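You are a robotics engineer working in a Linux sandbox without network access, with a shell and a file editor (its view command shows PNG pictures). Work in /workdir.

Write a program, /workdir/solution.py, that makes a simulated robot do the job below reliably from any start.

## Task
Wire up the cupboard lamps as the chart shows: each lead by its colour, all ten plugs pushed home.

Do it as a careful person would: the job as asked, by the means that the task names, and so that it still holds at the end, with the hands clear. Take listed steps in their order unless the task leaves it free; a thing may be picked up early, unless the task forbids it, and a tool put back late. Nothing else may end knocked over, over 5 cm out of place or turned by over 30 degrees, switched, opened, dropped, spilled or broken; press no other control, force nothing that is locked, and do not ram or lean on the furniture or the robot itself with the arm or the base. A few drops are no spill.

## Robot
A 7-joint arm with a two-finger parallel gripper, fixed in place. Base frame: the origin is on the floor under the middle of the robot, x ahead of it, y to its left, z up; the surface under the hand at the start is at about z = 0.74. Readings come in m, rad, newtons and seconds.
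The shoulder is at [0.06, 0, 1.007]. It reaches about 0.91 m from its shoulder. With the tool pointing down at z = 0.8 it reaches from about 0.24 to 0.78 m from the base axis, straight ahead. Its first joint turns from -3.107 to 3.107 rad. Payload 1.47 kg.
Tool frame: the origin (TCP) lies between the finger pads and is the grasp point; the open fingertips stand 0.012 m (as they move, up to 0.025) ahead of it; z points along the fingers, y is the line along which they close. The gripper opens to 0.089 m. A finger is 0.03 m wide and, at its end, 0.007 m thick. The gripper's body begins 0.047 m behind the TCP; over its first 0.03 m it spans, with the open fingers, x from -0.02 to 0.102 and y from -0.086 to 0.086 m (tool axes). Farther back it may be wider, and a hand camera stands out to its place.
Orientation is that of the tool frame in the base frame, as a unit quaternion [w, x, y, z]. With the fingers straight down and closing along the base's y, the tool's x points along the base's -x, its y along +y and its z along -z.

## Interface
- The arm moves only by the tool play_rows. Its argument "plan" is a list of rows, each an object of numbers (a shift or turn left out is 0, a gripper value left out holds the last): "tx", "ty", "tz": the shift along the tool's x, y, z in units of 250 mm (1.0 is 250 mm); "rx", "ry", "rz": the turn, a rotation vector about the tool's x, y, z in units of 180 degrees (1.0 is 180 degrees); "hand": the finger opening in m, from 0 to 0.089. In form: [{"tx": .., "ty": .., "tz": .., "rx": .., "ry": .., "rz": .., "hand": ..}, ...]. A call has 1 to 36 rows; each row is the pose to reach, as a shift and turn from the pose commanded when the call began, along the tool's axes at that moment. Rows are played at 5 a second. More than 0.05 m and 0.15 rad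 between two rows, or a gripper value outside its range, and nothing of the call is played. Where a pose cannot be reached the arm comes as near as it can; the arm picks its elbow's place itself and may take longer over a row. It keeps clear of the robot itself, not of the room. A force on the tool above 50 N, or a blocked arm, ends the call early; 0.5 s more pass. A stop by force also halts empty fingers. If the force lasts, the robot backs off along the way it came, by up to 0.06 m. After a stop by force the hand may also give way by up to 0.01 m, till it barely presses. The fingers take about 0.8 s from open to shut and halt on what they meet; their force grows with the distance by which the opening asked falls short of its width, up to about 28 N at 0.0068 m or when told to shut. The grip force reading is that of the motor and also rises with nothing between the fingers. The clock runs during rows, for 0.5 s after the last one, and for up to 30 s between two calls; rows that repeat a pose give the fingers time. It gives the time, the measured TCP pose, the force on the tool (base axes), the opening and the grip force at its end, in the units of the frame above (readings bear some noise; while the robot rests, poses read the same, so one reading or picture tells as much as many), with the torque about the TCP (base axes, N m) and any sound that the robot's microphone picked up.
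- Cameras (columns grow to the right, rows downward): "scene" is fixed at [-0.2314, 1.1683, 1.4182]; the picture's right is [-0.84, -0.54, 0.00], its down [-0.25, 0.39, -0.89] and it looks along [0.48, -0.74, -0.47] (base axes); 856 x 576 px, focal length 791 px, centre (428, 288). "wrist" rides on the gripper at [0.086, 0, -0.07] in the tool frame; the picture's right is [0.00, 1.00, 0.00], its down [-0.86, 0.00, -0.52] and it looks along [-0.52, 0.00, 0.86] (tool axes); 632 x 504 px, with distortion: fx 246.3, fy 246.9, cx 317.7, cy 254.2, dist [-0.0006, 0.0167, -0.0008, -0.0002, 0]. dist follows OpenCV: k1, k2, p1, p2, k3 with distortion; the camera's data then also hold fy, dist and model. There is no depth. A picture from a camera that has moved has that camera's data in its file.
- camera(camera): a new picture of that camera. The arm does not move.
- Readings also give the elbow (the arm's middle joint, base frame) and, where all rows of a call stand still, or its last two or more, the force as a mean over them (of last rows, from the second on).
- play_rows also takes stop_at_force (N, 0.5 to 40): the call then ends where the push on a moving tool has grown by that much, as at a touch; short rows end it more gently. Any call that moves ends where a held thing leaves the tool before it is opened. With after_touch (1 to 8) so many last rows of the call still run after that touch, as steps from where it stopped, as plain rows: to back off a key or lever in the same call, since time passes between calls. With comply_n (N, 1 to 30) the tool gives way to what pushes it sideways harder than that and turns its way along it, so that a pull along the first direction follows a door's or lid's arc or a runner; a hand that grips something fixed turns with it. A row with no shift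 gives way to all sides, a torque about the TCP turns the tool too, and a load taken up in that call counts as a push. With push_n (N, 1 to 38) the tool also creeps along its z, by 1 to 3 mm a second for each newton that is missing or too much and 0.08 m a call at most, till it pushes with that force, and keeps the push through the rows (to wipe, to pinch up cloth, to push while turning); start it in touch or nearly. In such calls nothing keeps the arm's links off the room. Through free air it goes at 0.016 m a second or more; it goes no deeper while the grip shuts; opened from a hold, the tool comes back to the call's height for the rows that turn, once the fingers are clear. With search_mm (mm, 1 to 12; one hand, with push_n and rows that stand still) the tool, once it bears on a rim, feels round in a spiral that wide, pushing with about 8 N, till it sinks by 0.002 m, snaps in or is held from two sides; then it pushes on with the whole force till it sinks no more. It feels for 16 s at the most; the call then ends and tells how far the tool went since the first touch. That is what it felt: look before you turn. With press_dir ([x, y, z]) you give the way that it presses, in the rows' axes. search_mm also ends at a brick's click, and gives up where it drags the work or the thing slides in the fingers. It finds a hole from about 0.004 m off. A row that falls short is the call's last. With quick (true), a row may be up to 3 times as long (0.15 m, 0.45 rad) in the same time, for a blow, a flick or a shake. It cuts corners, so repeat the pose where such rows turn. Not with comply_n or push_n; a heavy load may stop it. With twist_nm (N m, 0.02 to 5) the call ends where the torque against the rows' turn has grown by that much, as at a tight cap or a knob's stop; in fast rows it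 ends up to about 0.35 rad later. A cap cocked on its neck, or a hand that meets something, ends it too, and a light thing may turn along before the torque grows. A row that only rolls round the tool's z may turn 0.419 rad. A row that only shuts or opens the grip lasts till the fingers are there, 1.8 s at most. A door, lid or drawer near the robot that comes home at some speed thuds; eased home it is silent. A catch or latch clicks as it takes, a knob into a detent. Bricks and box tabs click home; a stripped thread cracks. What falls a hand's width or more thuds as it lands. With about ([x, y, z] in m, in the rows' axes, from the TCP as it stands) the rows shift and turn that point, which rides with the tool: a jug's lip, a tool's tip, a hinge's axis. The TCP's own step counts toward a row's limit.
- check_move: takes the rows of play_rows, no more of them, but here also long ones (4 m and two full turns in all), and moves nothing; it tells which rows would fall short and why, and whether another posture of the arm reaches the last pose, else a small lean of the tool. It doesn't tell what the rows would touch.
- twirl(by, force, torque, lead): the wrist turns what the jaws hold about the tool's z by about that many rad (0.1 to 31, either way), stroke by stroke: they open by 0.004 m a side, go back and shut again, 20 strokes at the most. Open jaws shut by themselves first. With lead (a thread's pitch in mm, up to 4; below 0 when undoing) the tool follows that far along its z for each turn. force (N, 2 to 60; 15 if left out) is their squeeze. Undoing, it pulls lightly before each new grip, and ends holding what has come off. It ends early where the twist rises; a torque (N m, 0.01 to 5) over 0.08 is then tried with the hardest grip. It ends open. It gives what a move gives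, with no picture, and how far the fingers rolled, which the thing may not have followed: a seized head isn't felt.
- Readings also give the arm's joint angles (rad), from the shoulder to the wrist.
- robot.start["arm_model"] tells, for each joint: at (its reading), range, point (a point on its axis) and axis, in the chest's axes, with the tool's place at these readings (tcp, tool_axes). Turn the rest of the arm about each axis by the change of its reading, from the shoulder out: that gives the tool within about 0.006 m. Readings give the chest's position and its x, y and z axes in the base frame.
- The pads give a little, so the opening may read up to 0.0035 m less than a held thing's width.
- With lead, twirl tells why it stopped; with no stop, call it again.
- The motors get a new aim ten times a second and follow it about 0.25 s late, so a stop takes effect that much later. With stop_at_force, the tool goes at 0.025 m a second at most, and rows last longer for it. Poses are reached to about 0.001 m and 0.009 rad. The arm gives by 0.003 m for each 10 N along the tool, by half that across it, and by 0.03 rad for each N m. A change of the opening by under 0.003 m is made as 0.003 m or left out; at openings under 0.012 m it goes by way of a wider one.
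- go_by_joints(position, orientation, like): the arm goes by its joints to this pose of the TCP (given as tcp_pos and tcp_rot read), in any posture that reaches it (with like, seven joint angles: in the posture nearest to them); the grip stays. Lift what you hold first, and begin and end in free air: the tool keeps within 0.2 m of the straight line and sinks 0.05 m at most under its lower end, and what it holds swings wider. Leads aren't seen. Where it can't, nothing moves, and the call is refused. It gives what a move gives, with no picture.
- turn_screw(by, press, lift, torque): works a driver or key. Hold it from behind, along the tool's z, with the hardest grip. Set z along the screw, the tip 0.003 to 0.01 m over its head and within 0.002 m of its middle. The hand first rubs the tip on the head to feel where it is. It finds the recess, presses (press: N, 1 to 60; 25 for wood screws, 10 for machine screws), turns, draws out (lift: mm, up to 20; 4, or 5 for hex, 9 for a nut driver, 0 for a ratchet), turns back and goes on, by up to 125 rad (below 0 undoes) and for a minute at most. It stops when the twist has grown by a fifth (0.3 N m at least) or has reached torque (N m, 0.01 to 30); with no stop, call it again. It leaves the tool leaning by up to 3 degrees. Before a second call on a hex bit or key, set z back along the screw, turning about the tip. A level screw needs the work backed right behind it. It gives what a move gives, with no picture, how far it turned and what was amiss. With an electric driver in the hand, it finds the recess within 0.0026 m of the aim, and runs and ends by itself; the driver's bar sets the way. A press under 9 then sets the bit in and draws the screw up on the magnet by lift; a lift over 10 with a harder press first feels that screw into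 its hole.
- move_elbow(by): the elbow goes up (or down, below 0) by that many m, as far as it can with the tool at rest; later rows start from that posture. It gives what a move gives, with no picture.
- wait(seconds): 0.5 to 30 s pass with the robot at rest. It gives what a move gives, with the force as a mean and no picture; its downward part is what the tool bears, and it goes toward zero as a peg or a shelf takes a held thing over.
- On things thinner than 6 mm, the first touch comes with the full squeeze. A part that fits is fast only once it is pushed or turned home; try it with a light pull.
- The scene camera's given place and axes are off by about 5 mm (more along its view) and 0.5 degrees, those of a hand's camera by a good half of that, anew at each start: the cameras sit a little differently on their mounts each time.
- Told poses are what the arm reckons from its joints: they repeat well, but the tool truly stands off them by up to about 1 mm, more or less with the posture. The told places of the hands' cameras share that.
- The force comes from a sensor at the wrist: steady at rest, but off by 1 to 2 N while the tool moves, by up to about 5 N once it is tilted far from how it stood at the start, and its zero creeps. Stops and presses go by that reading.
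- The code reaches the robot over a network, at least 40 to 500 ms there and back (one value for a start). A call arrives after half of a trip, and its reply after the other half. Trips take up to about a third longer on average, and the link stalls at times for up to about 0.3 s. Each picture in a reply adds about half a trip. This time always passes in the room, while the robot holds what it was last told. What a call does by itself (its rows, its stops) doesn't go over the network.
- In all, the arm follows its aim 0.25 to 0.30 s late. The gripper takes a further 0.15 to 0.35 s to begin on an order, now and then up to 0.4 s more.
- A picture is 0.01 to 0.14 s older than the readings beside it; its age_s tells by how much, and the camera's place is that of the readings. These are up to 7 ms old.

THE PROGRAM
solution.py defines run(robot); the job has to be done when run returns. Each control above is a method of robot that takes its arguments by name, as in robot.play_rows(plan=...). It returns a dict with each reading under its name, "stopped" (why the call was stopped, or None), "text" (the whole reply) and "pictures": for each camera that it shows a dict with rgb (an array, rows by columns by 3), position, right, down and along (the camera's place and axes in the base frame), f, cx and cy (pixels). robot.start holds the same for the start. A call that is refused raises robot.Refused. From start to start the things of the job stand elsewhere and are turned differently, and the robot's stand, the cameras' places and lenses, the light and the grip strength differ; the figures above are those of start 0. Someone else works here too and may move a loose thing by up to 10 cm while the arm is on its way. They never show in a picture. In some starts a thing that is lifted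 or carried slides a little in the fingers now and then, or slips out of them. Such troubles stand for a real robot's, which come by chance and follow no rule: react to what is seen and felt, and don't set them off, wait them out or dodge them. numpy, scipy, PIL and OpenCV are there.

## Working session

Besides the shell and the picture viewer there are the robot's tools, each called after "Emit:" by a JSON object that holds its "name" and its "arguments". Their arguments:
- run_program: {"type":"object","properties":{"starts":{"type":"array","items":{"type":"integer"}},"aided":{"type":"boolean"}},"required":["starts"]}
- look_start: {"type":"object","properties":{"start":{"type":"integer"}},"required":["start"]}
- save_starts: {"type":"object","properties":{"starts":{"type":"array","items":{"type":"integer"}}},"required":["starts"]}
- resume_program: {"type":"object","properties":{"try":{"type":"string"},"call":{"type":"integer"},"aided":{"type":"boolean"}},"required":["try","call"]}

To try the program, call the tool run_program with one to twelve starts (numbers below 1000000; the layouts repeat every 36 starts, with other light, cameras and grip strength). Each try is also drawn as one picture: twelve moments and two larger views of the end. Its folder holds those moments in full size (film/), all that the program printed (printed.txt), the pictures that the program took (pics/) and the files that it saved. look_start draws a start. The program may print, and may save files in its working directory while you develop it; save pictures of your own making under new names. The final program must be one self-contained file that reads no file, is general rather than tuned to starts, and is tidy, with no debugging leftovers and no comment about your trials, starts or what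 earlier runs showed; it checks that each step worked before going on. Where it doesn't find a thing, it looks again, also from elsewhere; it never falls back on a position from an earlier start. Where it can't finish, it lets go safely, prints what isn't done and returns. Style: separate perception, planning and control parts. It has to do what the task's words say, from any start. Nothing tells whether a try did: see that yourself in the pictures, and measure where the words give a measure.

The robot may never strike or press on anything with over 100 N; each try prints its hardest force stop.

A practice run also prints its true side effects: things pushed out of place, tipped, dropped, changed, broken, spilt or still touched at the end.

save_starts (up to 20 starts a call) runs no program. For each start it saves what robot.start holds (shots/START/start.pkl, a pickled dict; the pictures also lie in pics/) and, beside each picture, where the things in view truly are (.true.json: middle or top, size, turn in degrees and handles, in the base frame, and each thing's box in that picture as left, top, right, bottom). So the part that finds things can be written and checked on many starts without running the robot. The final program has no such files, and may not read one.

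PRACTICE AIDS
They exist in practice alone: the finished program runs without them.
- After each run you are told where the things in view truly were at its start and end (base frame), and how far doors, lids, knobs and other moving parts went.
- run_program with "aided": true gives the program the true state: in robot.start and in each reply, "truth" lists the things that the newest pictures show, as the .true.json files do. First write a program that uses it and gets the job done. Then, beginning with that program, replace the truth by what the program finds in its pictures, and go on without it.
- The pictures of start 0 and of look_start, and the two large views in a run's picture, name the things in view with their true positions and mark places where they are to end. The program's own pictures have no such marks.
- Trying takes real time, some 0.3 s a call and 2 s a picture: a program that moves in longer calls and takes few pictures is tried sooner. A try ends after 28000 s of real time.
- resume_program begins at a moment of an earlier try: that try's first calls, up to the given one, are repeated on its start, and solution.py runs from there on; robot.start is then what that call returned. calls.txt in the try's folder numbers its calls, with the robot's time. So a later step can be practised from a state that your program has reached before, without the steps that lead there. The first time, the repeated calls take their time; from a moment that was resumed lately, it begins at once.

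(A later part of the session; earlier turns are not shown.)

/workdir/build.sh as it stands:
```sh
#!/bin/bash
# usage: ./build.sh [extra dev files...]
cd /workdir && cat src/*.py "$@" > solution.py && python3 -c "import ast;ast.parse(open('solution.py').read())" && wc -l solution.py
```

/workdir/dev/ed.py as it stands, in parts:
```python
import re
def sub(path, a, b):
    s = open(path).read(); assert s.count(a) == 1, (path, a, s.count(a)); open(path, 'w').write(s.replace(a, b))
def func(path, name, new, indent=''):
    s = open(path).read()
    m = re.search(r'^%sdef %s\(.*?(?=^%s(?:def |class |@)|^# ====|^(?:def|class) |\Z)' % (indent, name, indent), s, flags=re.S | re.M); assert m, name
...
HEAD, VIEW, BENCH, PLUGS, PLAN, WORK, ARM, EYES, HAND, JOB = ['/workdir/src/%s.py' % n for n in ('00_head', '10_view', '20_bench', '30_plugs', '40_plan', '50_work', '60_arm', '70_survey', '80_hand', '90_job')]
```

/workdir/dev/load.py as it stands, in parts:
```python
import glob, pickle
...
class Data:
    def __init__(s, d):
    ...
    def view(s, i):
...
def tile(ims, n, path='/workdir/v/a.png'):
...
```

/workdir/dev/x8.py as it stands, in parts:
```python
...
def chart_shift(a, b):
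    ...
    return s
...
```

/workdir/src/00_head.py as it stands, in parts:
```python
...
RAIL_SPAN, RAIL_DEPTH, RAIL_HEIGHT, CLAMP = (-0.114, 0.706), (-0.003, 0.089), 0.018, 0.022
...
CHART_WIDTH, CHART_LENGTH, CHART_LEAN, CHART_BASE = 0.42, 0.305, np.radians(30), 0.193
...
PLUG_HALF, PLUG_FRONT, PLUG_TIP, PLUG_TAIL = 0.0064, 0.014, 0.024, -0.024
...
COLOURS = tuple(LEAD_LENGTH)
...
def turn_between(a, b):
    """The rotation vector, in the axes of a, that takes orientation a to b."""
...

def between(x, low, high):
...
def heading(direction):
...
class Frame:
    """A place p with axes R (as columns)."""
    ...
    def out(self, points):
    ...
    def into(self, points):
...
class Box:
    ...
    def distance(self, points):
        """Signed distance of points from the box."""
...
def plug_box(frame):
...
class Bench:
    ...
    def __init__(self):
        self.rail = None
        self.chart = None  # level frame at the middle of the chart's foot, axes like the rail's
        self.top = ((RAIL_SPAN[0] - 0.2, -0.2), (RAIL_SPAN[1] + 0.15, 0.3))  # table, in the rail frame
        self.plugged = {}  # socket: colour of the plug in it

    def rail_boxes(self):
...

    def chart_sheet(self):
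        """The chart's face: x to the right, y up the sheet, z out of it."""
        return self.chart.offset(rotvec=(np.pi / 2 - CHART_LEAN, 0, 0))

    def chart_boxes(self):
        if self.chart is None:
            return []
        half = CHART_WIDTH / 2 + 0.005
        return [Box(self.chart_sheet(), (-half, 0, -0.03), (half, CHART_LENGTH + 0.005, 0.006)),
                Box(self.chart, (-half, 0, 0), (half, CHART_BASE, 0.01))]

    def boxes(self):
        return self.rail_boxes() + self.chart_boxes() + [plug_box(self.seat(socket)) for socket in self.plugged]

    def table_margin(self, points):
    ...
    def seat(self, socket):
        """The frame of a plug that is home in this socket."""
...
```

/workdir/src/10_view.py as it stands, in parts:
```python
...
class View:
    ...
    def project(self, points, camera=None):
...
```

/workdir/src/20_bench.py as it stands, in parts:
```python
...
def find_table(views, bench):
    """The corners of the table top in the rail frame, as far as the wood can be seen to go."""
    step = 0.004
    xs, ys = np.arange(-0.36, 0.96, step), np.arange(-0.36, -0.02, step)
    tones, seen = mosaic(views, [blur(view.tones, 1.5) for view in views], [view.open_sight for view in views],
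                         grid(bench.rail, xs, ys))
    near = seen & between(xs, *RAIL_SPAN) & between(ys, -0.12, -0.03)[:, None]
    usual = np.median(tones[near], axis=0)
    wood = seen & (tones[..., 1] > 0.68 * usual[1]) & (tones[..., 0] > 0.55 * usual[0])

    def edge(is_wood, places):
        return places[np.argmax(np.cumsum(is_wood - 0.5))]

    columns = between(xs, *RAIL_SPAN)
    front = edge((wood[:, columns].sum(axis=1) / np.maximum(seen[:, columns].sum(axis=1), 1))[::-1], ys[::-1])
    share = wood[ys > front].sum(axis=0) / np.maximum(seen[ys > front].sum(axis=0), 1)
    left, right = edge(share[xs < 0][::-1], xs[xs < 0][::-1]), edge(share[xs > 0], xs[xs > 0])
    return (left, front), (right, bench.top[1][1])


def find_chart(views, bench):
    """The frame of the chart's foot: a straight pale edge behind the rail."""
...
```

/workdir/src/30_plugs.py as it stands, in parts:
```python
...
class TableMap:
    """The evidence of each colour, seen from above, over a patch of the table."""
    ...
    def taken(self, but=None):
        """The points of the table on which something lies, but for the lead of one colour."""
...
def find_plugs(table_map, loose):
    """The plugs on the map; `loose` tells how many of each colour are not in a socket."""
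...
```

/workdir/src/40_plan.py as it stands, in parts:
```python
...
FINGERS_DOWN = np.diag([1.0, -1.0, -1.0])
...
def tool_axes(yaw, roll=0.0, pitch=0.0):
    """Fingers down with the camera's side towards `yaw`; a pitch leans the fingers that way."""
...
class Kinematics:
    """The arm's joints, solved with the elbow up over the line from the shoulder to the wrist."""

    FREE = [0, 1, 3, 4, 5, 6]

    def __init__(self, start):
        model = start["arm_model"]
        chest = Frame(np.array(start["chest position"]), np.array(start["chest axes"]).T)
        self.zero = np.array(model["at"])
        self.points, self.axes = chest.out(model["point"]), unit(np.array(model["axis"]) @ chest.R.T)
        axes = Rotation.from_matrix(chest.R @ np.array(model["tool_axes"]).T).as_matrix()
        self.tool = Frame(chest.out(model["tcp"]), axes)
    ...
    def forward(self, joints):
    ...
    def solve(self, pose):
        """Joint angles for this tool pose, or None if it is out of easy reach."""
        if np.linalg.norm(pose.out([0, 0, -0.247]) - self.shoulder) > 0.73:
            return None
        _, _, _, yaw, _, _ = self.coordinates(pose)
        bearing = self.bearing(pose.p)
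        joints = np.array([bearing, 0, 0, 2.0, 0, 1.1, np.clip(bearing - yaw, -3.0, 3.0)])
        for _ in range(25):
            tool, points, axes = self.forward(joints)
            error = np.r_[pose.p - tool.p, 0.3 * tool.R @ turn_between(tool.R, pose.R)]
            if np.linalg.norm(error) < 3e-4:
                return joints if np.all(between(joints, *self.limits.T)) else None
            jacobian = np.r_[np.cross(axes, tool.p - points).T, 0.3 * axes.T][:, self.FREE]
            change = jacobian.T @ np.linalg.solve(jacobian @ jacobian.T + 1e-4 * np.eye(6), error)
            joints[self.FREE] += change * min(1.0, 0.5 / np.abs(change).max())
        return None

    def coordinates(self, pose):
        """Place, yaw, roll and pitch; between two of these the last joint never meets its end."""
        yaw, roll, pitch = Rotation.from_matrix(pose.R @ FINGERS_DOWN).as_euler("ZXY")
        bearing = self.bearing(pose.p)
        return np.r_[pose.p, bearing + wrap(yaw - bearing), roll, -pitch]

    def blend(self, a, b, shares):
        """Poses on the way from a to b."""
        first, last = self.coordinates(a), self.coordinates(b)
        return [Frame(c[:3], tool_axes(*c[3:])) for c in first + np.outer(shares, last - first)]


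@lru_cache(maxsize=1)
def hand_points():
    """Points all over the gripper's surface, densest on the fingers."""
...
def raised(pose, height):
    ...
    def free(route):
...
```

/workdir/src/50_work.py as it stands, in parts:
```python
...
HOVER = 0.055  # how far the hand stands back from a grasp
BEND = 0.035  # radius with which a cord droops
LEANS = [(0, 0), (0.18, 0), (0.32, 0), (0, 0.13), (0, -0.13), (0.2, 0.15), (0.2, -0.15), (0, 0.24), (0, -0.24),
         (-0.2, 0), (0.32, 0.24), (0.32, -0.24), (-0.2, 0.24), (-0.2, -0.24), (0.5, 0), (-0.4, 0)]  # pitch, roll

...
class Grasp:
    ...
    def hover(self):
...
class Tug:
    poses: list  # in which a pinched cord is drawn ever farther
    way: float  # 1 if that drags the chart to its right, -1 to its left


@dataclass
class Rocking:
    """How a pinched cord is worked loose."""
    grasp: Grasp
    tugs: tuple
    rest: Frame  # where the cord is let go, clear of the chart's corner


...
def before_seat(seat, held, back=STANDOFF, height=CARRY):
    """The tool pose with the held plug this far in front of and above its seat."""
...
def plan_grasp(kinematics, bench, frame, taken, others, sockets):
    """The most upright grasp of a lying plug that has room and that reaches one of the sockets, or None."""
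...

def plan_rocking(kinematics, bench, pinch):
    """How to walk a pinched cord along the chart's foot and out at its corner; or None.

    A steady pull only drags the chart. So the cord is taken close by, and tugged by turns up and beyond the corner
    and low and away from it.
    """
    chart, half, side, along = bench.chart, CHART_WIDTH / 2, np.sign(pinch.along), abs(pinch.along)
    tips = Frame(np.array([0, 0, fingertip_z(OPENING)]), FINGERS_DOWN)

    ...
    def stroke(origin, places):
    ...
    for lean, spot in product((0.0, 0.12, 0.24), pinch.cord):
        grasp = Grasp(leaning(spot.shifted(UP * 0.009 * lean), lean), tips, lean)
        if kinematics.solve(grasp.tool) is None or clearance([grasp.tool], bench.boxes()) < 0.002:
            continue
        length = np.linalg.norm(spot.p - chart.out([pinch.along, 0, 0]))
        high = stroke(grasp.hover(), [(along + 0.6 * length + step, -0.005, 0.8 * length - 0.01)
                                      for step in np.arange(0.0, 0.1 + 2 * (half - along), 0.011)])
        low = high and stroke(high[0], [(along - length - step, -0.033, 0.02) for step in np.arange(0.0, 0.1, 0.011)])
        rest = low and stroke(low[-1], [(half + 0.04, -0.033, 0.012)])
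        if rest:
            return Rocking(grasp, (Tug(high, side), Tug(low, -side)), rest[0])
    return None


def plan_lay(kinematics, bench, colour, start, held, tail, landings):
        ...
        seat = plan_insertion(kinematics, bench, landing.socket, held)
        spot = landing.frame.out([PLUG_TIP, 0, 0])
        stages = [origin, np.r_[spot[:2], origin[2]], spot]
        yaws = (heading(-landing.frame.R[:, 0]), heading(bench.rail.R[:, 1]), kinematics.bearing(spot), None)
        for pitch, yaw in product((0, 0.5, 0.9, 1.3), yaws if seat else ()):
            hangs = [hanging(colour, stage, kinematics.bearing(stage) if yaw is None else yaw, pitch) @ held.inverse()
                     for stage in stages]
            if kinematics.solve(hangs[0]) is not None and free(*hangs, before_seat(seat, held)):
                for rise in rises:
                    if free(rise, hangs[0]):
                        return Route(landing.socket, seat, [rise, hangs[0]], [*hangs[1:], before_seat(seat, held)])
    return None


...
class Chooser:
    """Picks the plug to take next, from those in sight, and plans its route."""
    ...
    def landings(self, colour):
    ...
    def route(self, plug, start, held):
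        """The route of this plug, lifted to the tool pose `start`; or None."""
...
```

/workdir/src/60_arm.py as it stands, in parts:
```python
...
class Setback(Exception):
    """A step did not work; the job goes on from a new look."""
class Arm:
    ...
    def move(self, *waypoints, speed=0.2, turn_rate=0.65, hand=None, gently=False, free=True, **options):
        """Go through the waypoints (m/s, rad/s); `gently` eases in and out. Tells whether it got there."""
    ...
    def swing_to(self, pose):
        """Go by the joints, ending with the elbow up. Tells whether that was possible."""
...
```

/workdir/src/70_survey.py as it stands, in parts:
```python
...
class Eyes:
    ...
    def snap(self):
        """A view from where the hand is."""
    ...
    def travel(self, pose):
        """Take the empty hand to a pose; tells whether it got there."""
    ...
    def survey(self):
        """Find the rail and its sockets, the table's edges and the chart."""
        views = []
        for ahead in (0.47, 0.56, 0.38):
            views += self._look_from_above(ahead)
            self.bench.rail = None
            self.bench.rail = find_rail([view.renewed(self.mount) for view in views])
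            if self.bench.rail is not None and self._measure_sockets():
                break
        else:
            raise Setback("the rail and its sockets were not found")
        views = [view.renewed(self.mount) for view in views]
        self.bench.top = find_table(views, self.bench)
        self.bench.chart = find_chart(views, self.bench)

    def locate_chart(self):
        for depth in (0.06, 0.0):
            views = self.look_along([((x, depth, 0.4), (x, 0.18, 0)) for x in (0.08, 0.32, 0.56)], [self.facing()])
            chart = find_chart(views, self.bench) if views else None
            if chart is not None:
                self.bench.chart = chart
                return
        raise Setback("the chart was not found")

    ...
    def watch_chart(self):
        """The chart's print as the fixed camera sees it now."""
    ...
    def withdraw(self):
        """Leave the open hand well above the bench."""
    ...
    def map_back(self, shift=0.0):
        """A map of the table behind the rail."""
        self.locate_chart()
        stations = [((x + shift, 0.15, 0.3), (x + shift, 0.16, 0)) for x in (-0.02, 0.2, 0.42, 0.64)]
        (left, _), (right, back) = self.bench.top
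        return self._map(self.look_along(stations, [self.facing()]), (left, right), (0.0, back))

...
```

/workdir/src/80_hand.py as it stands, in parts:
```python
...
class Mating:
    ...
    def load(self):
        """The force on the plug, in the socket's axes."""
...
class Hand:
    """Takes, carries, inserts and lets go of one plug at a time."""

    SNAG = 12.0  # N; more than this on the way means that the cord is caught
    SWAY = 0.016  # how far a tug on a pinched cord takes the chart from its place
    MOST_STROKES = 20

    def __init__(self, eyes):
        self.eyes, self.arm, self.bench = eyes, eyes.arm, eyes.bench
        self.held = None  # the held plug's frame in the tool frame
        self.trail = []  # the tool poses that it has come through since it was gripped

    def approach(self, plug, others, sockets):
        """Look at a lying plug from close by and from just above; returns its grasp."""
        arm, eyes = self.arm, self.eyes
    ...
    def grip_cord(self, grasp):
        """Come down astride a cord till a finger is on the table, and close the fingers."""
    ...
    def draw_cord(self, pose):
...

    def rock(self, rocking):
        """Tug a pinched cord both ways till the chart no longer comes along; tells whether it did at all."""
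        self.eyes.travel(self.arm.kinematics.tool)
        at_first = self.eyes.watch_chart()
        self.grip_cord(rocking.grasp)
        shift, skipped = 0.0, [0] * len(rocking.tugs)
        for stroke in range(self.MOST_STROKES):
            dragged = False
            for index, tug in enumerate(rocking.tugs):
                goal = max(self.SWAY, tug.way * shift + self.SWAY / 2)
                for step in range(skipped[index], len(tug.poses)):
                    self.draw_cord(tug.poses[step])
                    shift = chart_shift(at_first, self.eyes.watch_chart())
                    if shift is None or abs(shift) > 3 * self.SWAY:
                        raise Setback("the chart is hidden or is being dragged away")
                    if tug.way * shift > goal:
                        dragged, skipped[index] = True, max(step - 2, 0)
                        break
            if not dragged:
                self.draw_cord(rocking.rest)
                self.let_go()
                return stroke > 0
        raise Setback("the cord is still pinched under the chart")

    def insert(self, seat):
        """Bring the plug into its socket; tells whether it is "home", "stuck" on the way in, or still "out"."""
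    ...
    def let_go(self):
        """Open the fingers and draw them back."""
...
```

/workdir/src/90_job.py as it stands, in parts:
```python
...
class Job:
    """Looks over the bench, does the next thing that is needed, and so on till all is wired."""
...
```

```bash
cd /workdir && sed -n '228,233p' runs/030_start24/calls.txt | cut -c1-300; cat > /tmp/w.py <<'EOF'
exec(open('/workdir/dev/load.py').read())
seen=set()
for d in sorted(glob.glob('runs/*/data.pkl')):
    s=int(d.split('start')[-1].split('/')[0])
    if s in seen: continue
    try: D=Data(d[:-9])
    except Exception as e: continue
    b=D.bench
    if b.rail is None or 'top' not in D.D: continue
    seen.add(s)
    (l,f),(r,bk)=b.top
    print(s,'rail',b.rail.p[:2],round(np.degrees(heading(b.rail.R[:,0])),1),'top',np.round([l,f,r],3),'right edge base',b.rail.out([r,f,0])[:2],'left',b.rail.out([l,f,0])[:2])
EOF
python3 /tmp/w.py; ls shots | wc -l; python3 -c "
import pickle
s=pickle.load(open('/workdir/shots/24/start.pkl','rb'));m=s['arm_model']
import numpy as np
for k,v in m.items(): print(k,np.round(v,3).tolist() if not isinstance(v,str) else v)
print(s['text'][:900])"
```

```text
228 326.7 s play_rows
229 348.8 s play_rows
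230 356.6 s play_rows
231 360.9 s play_rows
232 386.5 s play_rows
233 408.6 s play_rows
0 rail [0.4293 0.4912] -89.9 top [-0.304 -0.236  0.892] right edge base [ 0.1941 -0.401 ] left [0.193 0.795]
1 rail [0.53   0.5407] -90.0 top [-0.304 -0.236  0.896] right edge base [ 0.2938 -0.3552] left [0.2941 0.8448]
11 rail [0.5795 0.5412] -90.0 top [-0.3   -0.236  0.956] right edge base [ 0.3443 -0.415 ] left [0.3432 0.841 ]
21 rail [0.5294 0.491 ] -90.0 top [-0.304 -0.236  0.956] right edge base [ 0.2938 -0.4652] left [0.2932 0.7948]
27 rail [0.4796 0.5906] -90.1 top [-0.304 -0.236  0.896] right edge base [ 0.2427 -0.3052] left [0.244  0.8948]
5 rail [0.6297 0.4912] -90.0 top [-0.304 -0.232  0.896] right edge base [ 0.3976 -0.4047] left [0.3978 0.7953]
2 rail [0.4797 0.5411] -90.0 top [-0.304 -0.236  0.956] right edge base [ 0.2445 -0.4151] left [0.2435 0.8449]
3 rail [0.53   0.5409] -90.0 top [-0.304 -0.236  0.956] right edge base [ 0.2936 -0.415 ] left [0.2942 0.845 ]
4 rail [0.4293 0.4908] -90.0 top [-0.304 -0.224  0.956] right edge base [ 0.2058 -0.4653] left [0.2051 0.7947]
6 rail [0.4295 0.4914] -90.0 top [-0.304 -0.216  0.956] right edge base [ 0.2137 -0.4647] left [0.2135 0.7953]
7 rail [0.6289 0.4426] -89.9 top [-0.312 -0.236  0.956] right edge base [ 0.3946 -0.5139] left [0.3923 0.7541]
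8 rail [0.5309 0.4909] -90.0 top [-0.304 -0.236  0.896] right edge base [ 0.2941 -0.4049] left [0.2951 0.7951]
10 rail [0.479  0.4416] -90.0 top [-0.304 -0.236  0.896] right edge base [ 0.2436 -0.4545] left [0.2428 0.7455]
12 rail [0.5298 0.3912] -90.0 top [-0.304 -0.236  0.896] right edge base [ 0.2932 -0.5046] left [0.294  0.6954]
13 rail [0.4798 0.4414] -90.0 top [-0.304 -0.236  0.896] right edge base [ 0.2443 -0.4547] left [0.2437 0.7453]
9 rail [0.6295 0.4415] -89.9 top [-0.308 -0.236  0.956] right edge base [ 0.3944 -0.5147] left [0.3932 0.7493]
24 rail [0.4805 0.5411] -90.0 top [-0.304 -0.236  0.956] right edge base [ 0.2441 -0.4148] left [0.2447 0.8452]
32 rail [0.4799 0.4914] -90.0 top [-0.304 -0.236  0.9  ] right edge base [ 0.2438 -0.4086] left [0.2439 0.7954]
81
at [1.284, -0.523, -0.742, 2.084, -0.346, 1.465, -2.491]
range [[-3.054, 3.054], [-2.025, 2.059], [-3.054, 3.054], [-0.052, 3.159], [-3.054, 3.054], [-1.658, 3.107], [-3.054, 3.054]]
point [[0.06, 0.0, 0.0], [0.06, 0.0, 0.0], [0.019, -0.14, 0.254], [0.062, -0.118, 0.273], [0.355, 0.072, 0.31], [0.355, 0.072, 0.31], [0.416, 0.118, 0.213]]
axis [[0.0, 0.0, 1.0], [-0.959, 0.283, 0.0], [-0.141, -0.479, 0.866], [-0.541, 0.77, 0.337], [0.792, 0.602, -0.105], [-0.606, 0.796, -0.0], [0.001, 0.0, -1.0]]Traceback (most recent call last):
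  File "<string>", line 5, in <module>
    for k,v in m.items(): print(k,np.round(v,3).tolist() if not isinstance(v,str) else v)
                                  ~~~~~~~~^^^^^
    return _wrapfunc(a, 'round', decimals=decimals, out=out)
    return _wrapit(obj, method, *args, **kwds)
    result = getattr(arr, method)(*args, **kwds)
numpy._core._exceptions._UFuncOutputCastingError: Cannot cast ufunc 'multiply' output from dtype('float64') to dtype('bool') with casting rule 'same_kind'
```

```bash
cd /workdir && cat > dev/wall.py <<'EOF'
exec(open('/workdir/dev/load.py').read())
import re,sys
def calls(d):
    for l in open(d+'/log.txt'):
        m=re.match(r'  #(\d+) (\w+) (\d+) .*? t ([\d.]+) \[([^\]]*)\] ypr \[([^\]]*)\] .* q \[([^\]]*)\]',l)
        if m: yield int(m[1]),m[2],int(m[3]),np.array(eval(m[5])),np.array(eval(m[6])),np.array(eval(m[7]))
def kin_of(s):
    return Kinematics(pickle.load(open(f'/workdir/shots/{s%36}/start.pkl','rb')))
if __name__=='__main__':
  for d in sorted(glob.glob('runs/01[45]_*')+glob.glob('runs/030_*')):
    s=int(d.split('start')[-1]); D=Data(d); b=D.bench; k=kin_of(s); best={}
    for n,name,rows,p,ypr,q in calls(d):
        tool,pts,_=k.forward(q)
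        for nm,P in (('elbow',pts[3]),('wrist',pts[5]),('hand',tool.out(hand_points()))):
            g=0.896-b.rail.into(P)[...,0].max()
            if nm not in best or g<best[nm][0]: best[nm]=(round(g,3),n,q.tolist() if nm=='elbow' else '')
    print(d[5:],best)
EOF
python3 dev/wall.py
```

```text
014_start0 {'elbow': (np.float64(0.24), 1, [1.6, -0.7, -1.0, 2.0, -0.6, 1.6, -2.5]), 'wrist': (np.float64(0.147), 433, ''), 'hand': (np.float64(0.038), 433, '')}
014_start1 {'elbow': (np.float64(0.309), 4, [0.5, -0.5, -0.0, 2.4, -0.4, 0.8, 0.7]), 'wrist': (np.float64(0.146), 427, ''), 'hand': (np.float64(0.04), 426, '')}
014_start2 {'elbow': (np.float64(0.281), 756, [0.3, -0.7, -0.6, 1.5, -0.2, 1.4, -0.4]), 'wrist': (np.float64(0.134), 757, ''), 'hand': (np.float64(0.031), 757, '')}
014_start3 {'elbow': (np.float64(0.264), 1, [1.3, -0.5, -0.0, 2.2, -0.0, 1.4, -1.8]), 'wrist': (np.float64(0.146), 440, ''), 'hand': (np.float64(0.046), 440, '')}
014_start4 {'elbow': (np.float64(0.228), 431, [0.6, -1.3, -0.6, 1.8, -0.7, 1.4, -0.2]), 'wrist': (np.float64(0.109), 431, ''), 'hand': (np.float64(0.022), 431, '')}
014_start6 {'elbow': (np.float64(0.256), 358, [0.7, -0.9, -0.5, 2.5, -0.3, 1.4, -0.8]), 'wrist': (np.float64(0.133), 570, ''), 'hand': (np.float64(0.034), 570, '')}
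014_start7 {'elbow': (np.float64(0.36), 450, [-0.4, 0.7, -0.1, 1.2, 0.2, 1.0, -0.5]), 'wrist': (np.float64(0.198), 681, ''), 'hand': (np.float64(0.091), 450, '')}
014_start8 {'elbow': (np.float64(0.348), 470, [-0.5, 0.2, -0.1, 2.5, 0.0, 0.5, 0.9]), 'wrist': (np.float64(0.151), 429, ''), 'hand': (np.float64(0.026), 429, '')}
015_start10 {'elbow': (np.float64(0.277), 444, [0.6, -1.2, -0.8, 1.9, -0.6, 1.1, -0.3]), 'wrist': (np.float64(0.122), 443, ''), 'hand': (np.float64(0.03), 443, '')}Traceback (most recent call last):
  File "/workdir/dev/wall.py", line 11, in <module>
    s=int(d.split('start')[-1]); D=Data(d); b=D.bench; k=kin_of(s); best={}
                                   ~~~~^^^
  File "<string>", line 6, in __init__
FileNotFoundError: [Errno 2] No such file or directory: 'runs/015_start11/data.pkl'
```

```bash
cd /workdir && cat > dev/elb.py <<'EOF'
__name__='x'
exec(open('/workdir/dev/wall.py').read())
import os
def track(k,q,poses,W=np.ones(7),null=0.0,q0=None):
    q=q.copy()
    for pose in poses:
        for _ in range(3):
            tool,points,axes=k.forward(q)
            e=np.r_[pose.p-tool.p,0.3*tool.R@turn_between(tool.R,pose.R)]
            J=np.r_[np.cross(axes,tool.p-points).T,0.3*axes.T]*W
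            q+=W*(J.T@np.linalg.solve(J@J.T+1e-5*np.eye(6),e))
    return q
rows=[]
for d in sorted(glob.glob('runs/01[45]_*')+glob.glob('runs/030_*')):
    if not os.path.exists(d+'/data.pkl'): continue
    s=int(d.split('start')[-1]); k=kin_of(s); C=list(calls(d))
    for a,b in zip(C,C[1:]):
        if b[1]=='play' and b[0]==a[0]+1 and np.linalg.norm(b[3]-a[3])>0.25 and b[3][2]>1.0 and a[3][2]>1.0:
            P=[Frame(c[3],Rotation.from_euler('ZYX',c[4],degrees=True).as_matrix()@FINGERS_DOWN) for c in (a,b)]
            q=track(k,a[5],k.blend(P[0],P[1],np.linspace(0,1,30)))
            e1=k.forward(q)[1][3]; e2=k.forward(b[5])[1][3]; qs=k.solve(P[1]); e3=k.forward(qs)[1][3] if qs is not None else e2*np.nan
            rows.append((np.linalg.norm(e1-e2),np.linalg.norm(e3-e2),d[5:],b[0],a[5],b[5],q.round(1)))
E=np.array([r[:2] for r in rows]); print(len(E),np.nanpercentile(E,[50,90,100],axis=0))
for r in sorted(rows,key=lambda r:-r[1] if r[1]==r[1] else 0)[:12]: print(np.round(r[:2],3),*r[2:])
print()
for r in sorted(rows,key=lambda r:-r[0])[:5]: print(np.round(r[:2],3),*r[2:])
EOF
python3 dev/elb.py
```

```text
21 [[0.0105 0.0884]
 [0.0148 0.2478]
 [0.0268 0.3205]]
[0.015 0.321] 030_start24 230 [ 0.9  0.1 -0.1  1.2 -1.   0.9  1.1] [ 0.9 -1.2 -0.4  2.1 -1.   1.   0.5] [ 0.8 -1.2 -0.4  2.1 -1.   1.   0.5]
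[0.014 0.263] 014_start4 429 [ 0.7  0.1  0.   0.9 -0.6  1.3  0.7] [ 0.7 -0.9 -0.4  1.6 -0.6  1.4  0.1] [ 0.6 -0.9 -0.4  1.6 -0.5  1.4  0. ]
[0.008 0.248] 015_start10 442 [ 0.6  0.1  0.   1.2 -0.7  1.   0.7] [ 0.6 -0.9 -0.6  1.8 -0.5  1.  -0. ] [ 0.6 -0.9 -0.6  1.8 -0.5  1.  -0. ]
[0.009 0.216] 014_start6 568 [ 0.4 -0.1  0.1  1.3 -0.4  1.2  0.5] [ 0.4 -0.8 -0.6  1.5 -0.2  1.4 -0.4] [ 0.4 -0.8 -0.6  1.5 -0.2  1.4 -0.3]
[0.009 0.183] 014_start0 432 [ 0.2 -0.3 -0.1  1.5 -0.1  1.1  0.1] [ 0.3 -0.7 -0.7  1.4 -0.1  1.5 -0.5] [ 0.3 -0.7 -0.7  1.4 -0.   1.5 -0.5]
[0.011 0.182] 014_start2 755 [ 0.4  0.1  0.1  1.  -0.4  1.2  0.5] [ 0.3 -0.7 -0.6  1.6 -0.2  1.3 -0.3] [ 0.3 -0.7 -0.5  1.6 -0.2  1.3 -0.3]
[0.027 0.145] 030_start5 298 [ 0.2  0.2 -0.1  1.3 -0.2  0.4  0.3] [ 0.3 -0.6 -0.8  1.7  0.4  0.7 -0.8] [ 0.3 -0.5 -0.8  1.7  0.4  0.7 -0.8]
[0.014 0.134] 014_start0 326 [ 0.4 -0.4  0.   1.9  0.   1.7 -0.9] [ 0.3 -0.8 -0.4  2.1 -0.3  1.8 -1.4] [ 0.3 -0.8 -0.4  2.1 -0.3  1.8 -1.4]
[0.003 0.11 ] 014_start3 439 [ 0.2  0.2  0.1  0.9 -0.3  1.2  0.3] [ 0.1 -0.5 -0.6  1.5  0.2  1.3 -0.5] [ 0.1 -0.5 -0.6  1.5  0.2  1.3 -0.5]
[0.007 0.11 ] 014_start1 426 [ 0.3  0.3  0.1  0.8 -0.4  1.2  0.4] [ 0.1 -0.5 -0.6  1.5  0.1  1.3 -0.5] [ 0.1 -0.5 -0.6  1.5  0.1  1.3 -0.5]
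[0.012 0.088] 014_start4 319 [-0.  -0.6 -0.   2.  -0.   1.7  1.2] [ 0.1 -0.5  0.5  1.9  0.2  1.7  1.8] [ 0.1 -0.5  0.5  1.9  0.2  1.7  1.8]
[0.009 0.064] 015_start7 447 [ 0.1  0.2  0.   1.3 -0.3  0.4  0.3] [ 0.  -0.3 -0.8  1.6  0.8  0.9 -1.1] [ 0.1 -0.3 -0.8  1.6  0.8  0.8 -1. ]

[0.027 0.145] 030_start5 298 [ 0.2  0.2 -0.1  1.3 -0.2  0.4  0.3] [ 0.3 -0.6 -0.8  1.7  0.4  0.7 -0.8] [ 0.3 -0.5 -0.8  1.7  0.4  0.7 -0.8]
[0.018 0.034] 015_start12 429 [ 0.   0.1  0.1  1.1 -0.1  1.1  0.1] [-0.5  0.2 -0.8  0.9  1.   1.7 -1. ] [-0.5  0.1 -0.8  0.9  1.   1.7 -1. ]
[0.015 0.321] 030_start24 230 [ 0.9  0.1 -0.1  1.2 -1.   0.9  1.1] [ 0.9 -1.2 -0.4  2.1 -1.   1.   0.5] [ 0.8 -1.2 -0.4  2.1 -1.   1.   0.5]
[0.014 0.263] 014_start4 429 [ 0.7  0.1  0.   0.9 -0.6  1.3  0.7] [ 0.7 -0.9 -0.4  1.6 -0.6  1.4  0.1] [ 0.6 -0.9 -0.4  1.6 -0.5  1.4  0. ]
[0.014 0.014] 030_start24 232 [ 0.8 -1.3 -0.5  2.  -0.9  1.1  0.1] [ 0.7  0.1  0.1  1.2 -1.1  0.9  1.1] [ 0.8  0.1  0.   1.2 -1.   0.9  1.1]
```

```bash
cd /workdir && cat > /tmp/p.py <<'EOF'
__name__='x'
exec(open('/workdir/dev/wall.py').read())
D=Data('runs/030_start24'); b=D.bench; k=kin_of(24)
tool,pts,ax=k.forward(np.array([0.8,-1.3,-0.5,2.0,-0.9,1.1,0.1]))
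print('gaps',0.896-b.rail.into(pts)[:,0], tool.p, pts)
D=Data('runs/030_start32'); b=D.bench; k=kin_of(32)
back=TableMap([D.view(i) for i in (83,84,85,86)],b.rail,(-0.3,0.9),(0,0.3),PLUG_HALF)
front=TableMap([D.view(i) for i in (76,77,78,79)],b.rail,(-0.3,0.9),(-0.236,0.1),PLUG_HALF)
pl=find_plugs(back,Counter(blue=2)); fp=find_plugs(front,Counter(COLOURS*2)); print(pl, b.chart.into(pl[0].frame.p))
w={'blue':['splitter A','coffee lamp']}
ch=Chooser(k,b,w,front,fp+pl)
g=plan_grasp(k,b,pl[0].frame,back.taken(),fp+pl,w['blue']); print(g); print(ch.landings('blue'))
if g: print(ch.route(pl[0],g.hover(),g.held))
EOF
python3 /tmp/p.py
```

```text
gaps [0.3548 0.3548 0.1519 0.1433 0.1365 0.1365 0.146 ] [ 0.3703 -0.2152  1.3836] [[ 0.0599  0.      1.0071]
 [ 0.0599  0.      1.0071]
 [-0.1367 -0.2026  1.0855]
 [-0.1101 -0.2113  1.1299]
 [ 0.1128 -0.2183  1.4012]
 [ 0.1128 -0.2183  1.4012]
 [ 0.2305 -0.209   1.4366]]
[Plug(colour='blue', frame=Frame(p=array([0.6907, 0.4506, 0.7469]), R=array([[ 0.0904, -0.9958, -0.0175],
       [ 0.9959,  0.0904, -0.0007],
       [ 0.0023, -0.0173,  0.9998]])), match=0.9133098721504211)] [-0.1249 -0.0218  0.0069]
None
[Landing(socket='splitter A', frame=Frame(p=array([ 0.3252, -0.2675,  0.7464]), R=array([[-0.2075,  0.9782,  0.    ],
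       [-0.9782, -0.2075,  0.    ],
       [ 0.    ,  0.    ,  1.    ]])), cost=np.float64(0.22760748879239606)), Landing(socket='splitter A', frame=Frame(p=array([ 0.3512, -0.2723,  0.7464]), R=array([[-0.156 ,  0.9878,  0.    ],
       [-0.9878, -0.156 ,  0.    ],
       [ 0.    ,  0.    ,  1.    ]])), cost=np.float64(0.22836572113369913)), Landing(socket='splitter A', frame=Frame(p=array([ 0.3774, -0.2758,  0.7464]), R=array([[-0.1041,  0.9946,  0.    ],
       [-0.9946, -0.1041,  0.    ],
       [ 0.    ,  0.    ,  1.    ]])), cost=np.float64(0.35451042074548134)), Landing(socket='coffee lamp', frame=Frame(p=array([0.3249, 0.3454, 0.7464]), R=array([[-0.2083, -0.9781,  0.    ],
       [ 0.9781, -0.2083,  0.    ],
       [ 0.    ,  0.    ,  1.    ]])), cost=np.float64(0.3951537474532497)), Landing(socket='coffee lamp', frame=Frame(p=array([0.3509, 0.3502, 0.7464]), R=array([[-0.1569, -0.9876,  0.    ],
       [ 0.9876, -0.1569,  0.    ],
       [ 0.    ,  0.    ,  1.    ]])), cost=np.float64(0.4217564503920244)), Landing(socket='splitter A', frame=Frame(p=array([ 0.2995, -0.2614,  0.7464]), R=array([[-0.2584,  0.966 ,  0.    ],
       [-0.966 , -0.2584,  0.    ],
       [ 0.    ,  0.    ,  1.    ]])), cost=np.float64(0.4481345424554471)), Landing(socket='coffee lamp', frame=Frame(p=array([0.2992, 0.3392, 0.7464]), R=array([[-0.2592, -0.9658,  0.    ],
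       [ 0.9658, -0.2592,  0.    ],
       [ 0.    ,  0.    ,  1.    ]])), cost=np.float64(0.5692853336452711)), Landing(socket='coffee lamp', frame=Frame(p=array([0.3771, 0.3537, 0.7464]), R=array([[-0.105 , -0.9945,  0.    ],
       [ 0.9945, -0.105 ,  0.    ],
       [ 0.    ,  0.    ,  1.    ]])), cost=np.float64(0.6519148290061608))]
```

```bash
cd /workdir && cat > dev/x9.py <<'EOF'
def run(robot):
    job = Job(robot); eyes, arm = job.eyes, job.arm
    arm.move(raised(arm.aim, 1.2))
    for p, yaw, pitch in (((0.45, 0.25, 1.25), -1.3, 1.9), ((0.35, 0.2, 1.3), -2.0, 2.0), ((0.5, 0.2, 1.35), 0, 2.2)):
        pose = Frame(np.array(p), tool_axes(yaw, 0, pitch))
        arm.swing_to(pose) or arm.move(pose)
        eyes.snap()
    job.eyes.withdraw()
EOF
./build.sh dev/x9.py dev/hook.py
```

```text
2049 solution.py
```

Emit:
{"name": "run_program", "arguments": {"starts": [24], "aided": true}}

```text
start 24: the program ran to its end; ended at 20 s after 11 calls; force stops 0; side effects: none; picture: runs/031_start24/film.png
truly, at the start (base frame, m): black lead middle [0.428, 0.48, 0.743]; black plug middle [0.42, 0.582, 0.746], turned -84.0 degrees; black plug middle [0.437, 0.379, 0.746], turned -84.0 degrees; grey lead middle [0.33, 0.431, 0.743]; grey plug middle [0.354, 0.53, 0.746], turned -104.0 degrees; grey plug middle [0.307, 0.332, 0.746], turned -106.0 degrees; red lead middle [0.391, 0.211, 0.743]; red plug middle [0.384, 0.322, 0.746], turned -170.0 degrees; red plug middle [0.396, 0.099, 0.746], turned 176.0 degrees; yellow lead middle [0.411, 0.072, 0.743]; yellow plug middle [0.409, 0.258, 0.746], turned -170.0 degrees; yellow plug middle [0.405, -0.115, 0.746], turned -175.0 degrees; blue lead middle [0.626, 0.202, 0.743]; blue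 plug middle [0.684, 0.462, 0.747], turned -122.0 degrees; blue plug middle [0.596, -0.067, 0.746], turned 73.0 degrees; wiring chart middle [0.763, 0.212, 0.873], turned -85.0 degrees
truly, at the end (base frame, m): black lead middle [0.428, 0.48, 0.743]; black plug middle [0.42, 0.582, 0.746], turned -84.0 degrees; black plug middle [0.437, 0.379, 0.746], turned -84.0 degrees; grey lead middle [0.33, 0.431, 0.743]; grey plug middle [0.354, 0.53, 0.746], turned -104.0 degrees; grey plug middle [0.307, 0.332, 0.746], turned -106.0 degrees; red lead middle [0.391, 0.211, 0.743]; red plug middle [0.384, 0.322, 0.746], turned -170.0 degrees; red plug middle [0.396, 0.099, 0.746], turned 176.0 degrees; yellow lead middle [0.411, 0.072, 0.743]; yellow plug middle [0.409, 0.258, 0.746], turned -170.0 degrees; yellow plug middle [0.405, -0.115, 0.746], turned -175.0 degrees; blue lead middle [0.626, 0.202, 0.743]; blue plug middle [0.684, 0.462, 0.747], turned -122.0 degrees
```

```bash
cd /workdir && cat > /tmp/v.py <<'EOF'
exec(open('/workdir/dev/load.py').read())
d=Data('runs/031_start24')
ims=[]
for i in range(3):
    v=d.view(i); im=v.rgb.copy()
    for z in (0.74,1.0,1.2,1.4,1.6,1.8):
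        for x in np.arange(-0.4,1.0,0.2):
            P=np.array([x,-0.355,z])
            if v.camera.into(P)[2]>0.1: cv2.circle(im,tuple(np.round(v.project(P)).astype(int).tolist()),2,(255,0,0) if abs(x)>0.01 else (0,255,0),-1)
    ims.append(im[::1,::1])
tile(ims,3)
im=cv2.imread('v/a.png'); cv2.imwrite('v/a.png',cv2.resize(im,None,fx=0.75,fy=0.75))
EOF
python3 /tmp/v.py
```

```text
(no output)
```

View /workdir/v/a.png

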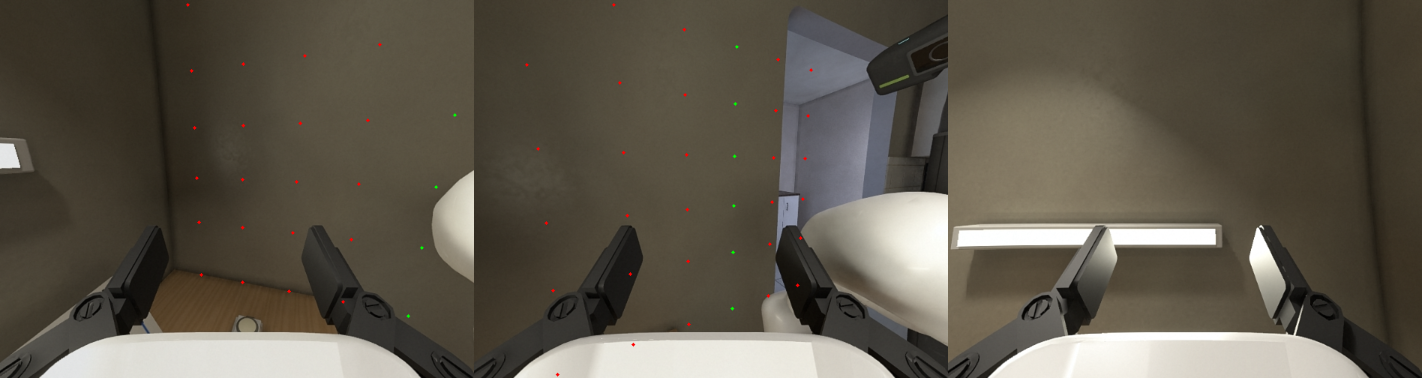

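```bash
cd /workdir && cat > /tmp/e2.py <<'EOF'
exec(open('/workdir/dev/ed.py').read())
# --- walls
sub(HEAD, '''        self.top = ((RAIL_SPAN[0] - 0.2, -0.2), (RAIL_SPAN[1] + 0.15, 0.3))  # table, in the rail frame
''', '''        self.chart_at_first = None  # where it was first found
        self.top = ((RAIL_SPAN[0] - 0.2, -0.2), (RAIL_SPAN[1] + 0.15, 0.35))  # table, in the rail frame
''')
sub(HEAD, '''(half, CHART_LENGTH + 0.005, 0.006)),''', '''(half, CHART_LENGTH + 0.005, 0.003)),''')
sub(HEAD, '''    def boxes(self):
        return self.rail_boxes() + self.chart_boxes() + [plug_box(self.seat(socket)) for socket in self.plugged]
''', '''    def walls(self):
        """The room beyond the table's ends, where a wall may stand."""
        if self.rail is None:
            return []
        (left, _), (right, _) = self.top
        return [Box(self.rail, (a, -2, -1), (b, 2, 2)) for a, b in ((left - 1, left + 0.025), (right - 0.025, right + 1))]

    def boxes(self):
        plugs = [plug_box(self.seat(socket)) for socket in self.plugged]
        return self.rail_boxes() + self.chart_boxes() + self.walls() + plugs
''')
sub(BENCH, '''    """The corners of the table top in the rail frame, as far as the wood can be seen to go."""''',
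 '''    """The corners of the table top in the rail frame, as far as the wood can be seen to go.

    A wall may have the wood's hue, so the shorter of the two ends beyond the rail counts for both.
    """''')
sub(BENCH, '''    return (left, front), (right, bench.top[1][1])
''', '''    spare = min(RAIL_SPAN[0] - left, right - RAIL_SPAN[1])
    return (RAIL_SPAN[0] - spare, front), (RAIL_SPAN[1] + spare, bench.top[1][1])
''')
sub(PLAN, '''        for _ in range(25):
            tool, points, axes = self.forward(joints)
            error = np.r_[pose.p - tool.p, 0.3 * tool.R @ turn_between(tool.R, pose.R)]
            if np.linalg.norm(error) < 3e-4:
                return joints if np.all(between(joints, *self.limits.T)) else None
            jacobian = np.r_[np.cross(axes, tool.p - points).T, 0.3 * axes.T][:, self.FREE]
            change = jacobian.T @ np.linalg.solve(jacobian @ jacobian.T + 1e-4 * np.eye(6), error)
            joints[self.FREE] += change * min(1.0, 0.5 / np.abs(change).max())
        return None
''', '''        for _ in range(25):
            miss, change = self._correction(joints, pose, self.FREE)
            if miss < 3e-4:
                return joints if np.all(between(joints, *self.limits.T)) else None
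            joints += change * min(1.0, 0.5 / np.abs(change).max())
        return None

    def follow(self, poses):
        """The places of the elbow and the wrist on the way through close-set poses, as the joints turn least."""
        joints, places = self.solve(poses[0]), []
        for pose in poses:
            for _ in range(2):
                joints += self._correction(joints, pose, np.ones(7))[1]
            places.extend(self.forward(joints)[1][[3, 5]])
        return np.array(places)

    def _correction(self, joints, pose, free):
        """How far the tool is from the pose, and the least turn of the free joints towards it."""
        tool, points, axes = self.forward(joints)
        error = np.r_[pose.p - tool.p, 0.3 * tool.R @ turn_between(tool.R, pose.R)]
        jacobian = np.r_[np.cross(axes, tool.p - points).T, 0.3 * axes.T] * free
        return np.linalg.norm(error), jacobian.T @ np.linalg.solve(jacobian @ jacobian.T + 1e-4 * np.eye(6), error)
''')
sub(PLAN, "FREE = [0, 1, 3, 4, 5, 6]", "FREE = np.array([1, 1, 0, 1, 1, 1, 1])")
sub(WORK, '''def plan_rocking(''', '''def forearm_has_room(kinematics, bench, *way):
    """Whether the elbow and the wrist, which swing wide on a long way, keep the forearm off the walls."""
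    places = kinematics.follow([pose for a, b in zip(way, way[1:]) for pose in kinematics.blend(a, b, np.linspace(0, 1, 15))])
    return min(wall.distance(places).min() for wall in bench.walls()) > FOREARM


def plan_rocking(''')
sub(WORK, '''BEND = 0.035  # radius with which a cord droops
''', '''BEND = 0.035  # radius with which a cord droops
FOREARM = 0.15  # how far the forearm bulges from the line through the elbow and the wrist
''')
sub(WORK, '''                for rise in rises:
                    if free(rise, hangs[0]):
                        return''', '''                rise = next((rise for rise in rises if free(rise, hangs[0])), None)
                if rise is not None and forearm_has_room(kinematics, bench, start, rise, *hangs, before_seat(seat, held)):
                    return''')
# --- rocking
sub(WORK, '''    way: float  # 1 if that drags the chart to its right, -1 to its left


@dataclass
class Rocking:
    """How a pinched cord is worked loose."""
    grasp: Grasp
    tugs: tuple
    rest: Frame  # where the cord is let go, clear of the chart's corner
''', '''    way: float  # 1 if that drags the chart to its right, -1 to its left
    rest: Frame  # where the cord is laid down, if this tug is the last


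@dataclass
class Rocking:
    """How a pinched cord is worked loose."""
    grasp: Grasp
    tugs: tuple
''')
sub(WORK, '''        rest = low and stroke(low[-1], [(half + 0.04, -0.033, 0.012)])
        if rest:
            return Rocking(grasp, (Tug(high, side), Tug(low, -side)), rest[0])
''', '''        beyond = low and stroke(high[-1], [(half + 0.04, -0.033, 0.012)])
        before = beyond and stroke(low[-1], [(along - 0.9 * length, -0.045, 0.012)])
        if before:
            return Rocking(grasp, (Tug(high, side, beyond[0]), Tug(low, -side, before[0])))
''')
func(HAND, 'rock', '''
    def rock(self, rocking):
        """Tug a pinched cord both ways a few times, or till the chart stays behind; tells whether it came along at all."""
        self.eyes.travel(self.arm.kinematics.tool)
        at_rest = self.eyes.watch_chart()
        self.grip_cord(rocking.grasp)
        shift = drift = self.bench.chart_at_first.into(self.bench.chart.p)[0]
        slack_steps = Counter()
        for tug in rocking.tugs * self.STROKES:
            goal = max(self.SWAY, tug.way * shift + self.SWAY / 2)
            for step in range(slack_steps[tug.way], len(tug.poses)):
                self.draw_cord(tug.poses[step])
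                seen = chart_shift(at_rest, self.eyes.watch_chart())
                if seen is None or abs(drift + seen) > 3 * self.SWAY:
                    raise Setback("the chart is hidden or is being dragged away")
                shift = drift + seen
                if tug.way * shift > goal:
                    slack_steps[tug.way] = max(step - 2, 0)
                    break
            else:
                break
        self.draw_cord(tug.rest)
        self.let_go()
        return bool(slack_steps)
''', '    ')
sub(HAND, "    MOST_STROKES = 20\n", "    STROKES = 4  # to and fro with one grip; a cord creeps out of the fingers\n")
sub(EYES, '''        self.bench.chart = find_chart(views, self.bench)

''', '''        self.bench.place_chart(find_chart(views, self.bench))

''')
sub(EYES, '''                self.bench.chart = chart
''', '''                self.bench.place_chart(chart)
''')
sub(HEAD, '''    def chart_sheet(self):''', '''    def place_chart(self, frame):
        self.chart, self.chart_at_first = frame, self.chart_at_first or frame

    def chart_sheet(self):''')
sub(EYES, "(x + shift, 0.16, 0)) for x in (-0.02", "(x + shift, 0.25, 0)) for x in (-0.02")
EOF
python3 /tmp/e2.py && cat dev/pl0.py | head -50; ls shots | tr '\n' ' '
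```

```text
exec(open('/workdir/dev/load.py').read())
import sys, time
W = {'black': ['power unit OUT', 'dimmer IN'], 'grey': ['dimmer OUT', 'splitter IN'], 'red': ['splitter C', 'sink lamp'], 'yellow': ['splitter B', 'rack lamp'], 'blue': ['splitter A', 'coffee lamp']}
for run, fi, bi in (('014_start7', 10, 81), ('014_start2', 10, None), ('014_start6', 10, None)):
    d = Data('/workdir/runs/' + run); b = d.bench; s = int(run.split('start')[1])
    kin = Kinematics(pickle.load(open(f'/workdir/shots/{s}/start.pkl', 'rb'))); t = time.time()
    (l, f), (r, bk) = b.top
    front = TableMap([d.view(fi + k) for k in range(4)], b.rail, (l, r), (f, 0.1), PLUG_HALF)
    plugs = find_plugs(front, Counter(COLOURS * 2))
    if bi: plugs += find_plugs(TableMap([d.view(bi + k) for k in range(4)], b.rail, (l, r), (0, bk), PLUG_HALF), Counter(blue=2))
    print(run, round(time.time() - t, 1)); ch = Chooser(kin, b, W, front, plugs)
    for p in plugs:
        t = time.time(); g = plan_grasp(kin, b, p.frame, front.taken(), plugs, W[p.colour]); r = g and ch.route(p, g.hover(), g.held)
        print('  ', p.colour, b.rail.into(p.frame.p)[:2].round(3), round(p.match, 2), g and round(g.cost, 2), r and r.socket, [round(x.cost, 2) for x in ch.landings(p.colour)][:4], round(time.time() - t, 1))
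    print(ch.choose(plugs, front.taken(), lambda p: 0).colour)
0 1 10 100 104 11 113 12 13 132 14 140 15 16 17 18 19 2 20 21 22 23 24 25 26 27 28 29 3 30 31 32 33 34 35 36 4 41 43 45 46 48 5 50 51 52 53 54 55 56 57 58 6 60 61 62 63 64 68 7 72 77 79 8 81 82 84 86 87 88 89 9 90 91 92 93 94 96 97 98 99 
```

```bash
cd /workdir && python3 -c "
import json,glob
for f in glob.glob('shots/24/pics/*.true.json'):
    t=json.load(open(f)); t=t['things'] if isinstance(t,dict) else t
    print(f,[ (x['name']) for x in t]); print([x for x in t if 'chart' in x['name'] or 'blue' in x['name']][:3])
" | cut -c1-900; cat dev/pl1.py | head -20; ls runs | tr '\n' ' ' | cut -c1-1500
```

```text
shots/24/pics/000_wrist.true.json ['black lead', 'black plug', 'black plug', 'grey lead', 'grey plug', 'grey plug', 'red lead', 'red plug', 'red plug', 'yellow lead', 'yellow plug', 'yellow plug', 'blue lead', 'blue plug', 'blue plug', 'wiring chart']
[{'name': 'blue lead', 'centre': [0.626, 0.202, 0.743], 'corners': [[0.599, -0.046, 0.746], [0.599, -0.046, 0.746], [0.672, 0.443, 0.748], [0.672, 0.443, 0.748]], 'top_z': 0.748, 'box': [232, 268, 472, 299]}, {'name': 'blue plug', 'centre': [0.684, 0.462, 0.747], 'size': [0.013, 0.013, 0.048], 'yaw': -122.0, 'tilt': 87, 'foot_top_z': [0.739, 0.755], 'box': [469, 296, 486, 307]}, {'name': 'blue plug', 'centre': [0.596, -0.067, 0.746], 'size': [0.013, 0.013, 0.048], 'yaw': 73.0, 'tilt': 90, 'foot_top_z': [0.74, 0.753], 'box': [208, 263, 233, 272]}]
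shots/24/pics/000_scene.true.json ['black lead', 'black plug', 'black plug', 'grey lead', 'grey plug', 'grey plug', 'red lead', 'red plug', 'red plug', 'yellow lead', 'yellow plug', 'yellow plug', 'blue lead', 'blue plug', 'blue plug', 'wiring chart']
[{'name': 'blue lead', 'centre': [0.626, 0.202, 0.743], 'corners': [[0.599, -0.046, 0.746], [0.599, -0.046, 0.746], [0.672, 0.443, 0.748], [0.672, 0.443, 0.748]], 'top_z': 0.748, 'box': [165, 242, 404, 369]}, {'name': 'blue plug', 'centre': [0.684, 0.462, 0.747], 'size': [0.013, 0.013, 0.048], 'yaw': -122.0, 'tilt': 87, 'foot_top_z': [0.739, 0.755], 'box': [126, 365, 166, 383]}, {'name': 'blue plug', 'centre': [0.596, -0.067, 0.746], 'size': [0.013, 0.013, 0.048], 'yaw': 73.0, 'tilt': 90, 'foot_top_z': [0.74, 0.753]}]
exec(open('/workdir/dev/load.py').read())
for run in ('017_start5','017_start32','017_start24'):
    d = Data('/workdir/runs/' + run); b = d.bench; s = int(run.split('start')[1])
    kin = Kinematics(pickle.load(open(f'/workdir/shots/{s}/start.pkl', 'rb')))
    p=find_pinch([d.view(13 + k) for k in range(4)], b.chart, 'blue')
    print(run,p.along,[(1000*b.chart.into(f.p)[:2]).round().tolist() for f in p.cord[:5]])
    r=plan_rocking(kin,b,p)
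    if r: print('  ',r.grasp.cost,[(b.chart.into(f.p).round(3).tolist(),kin.coordinates(f)[3:].round(2).tolist()) for f in (r.grasp.tool,r.tugs[0].poses[0],r.tugs[0].poses[-1],r.tugs[1].poses[0],r.tugs[1].poses[-1],r.rest)])
003_start0 004_start0 005_start0 006_start0 006_start1 006_start11 006_start21 006_start27 006_start5 009_start0 010_start0 010_start1 010_start11 010_start21 010_start27 010_start5 011_start0 011_start21 011_start5 012_start0 013_start0 014_start0 014_start1 014_start2 014_start3 014_start4 014_start6 014_start7 014_start8 015_start10 015_start11 015_start12 015_start13 015_start2 015_start6 015_start7 015_start9 016_start5 017_start24 017_start32 017_start5 018_start5 019_start5 020_start32 021_start32 022_start32 023_start32 024_start5 025_start24 026_start24 027_start24 027_start32 027_start5 028_start5 030_start24 030_start32 030_start5 031_start24 
```

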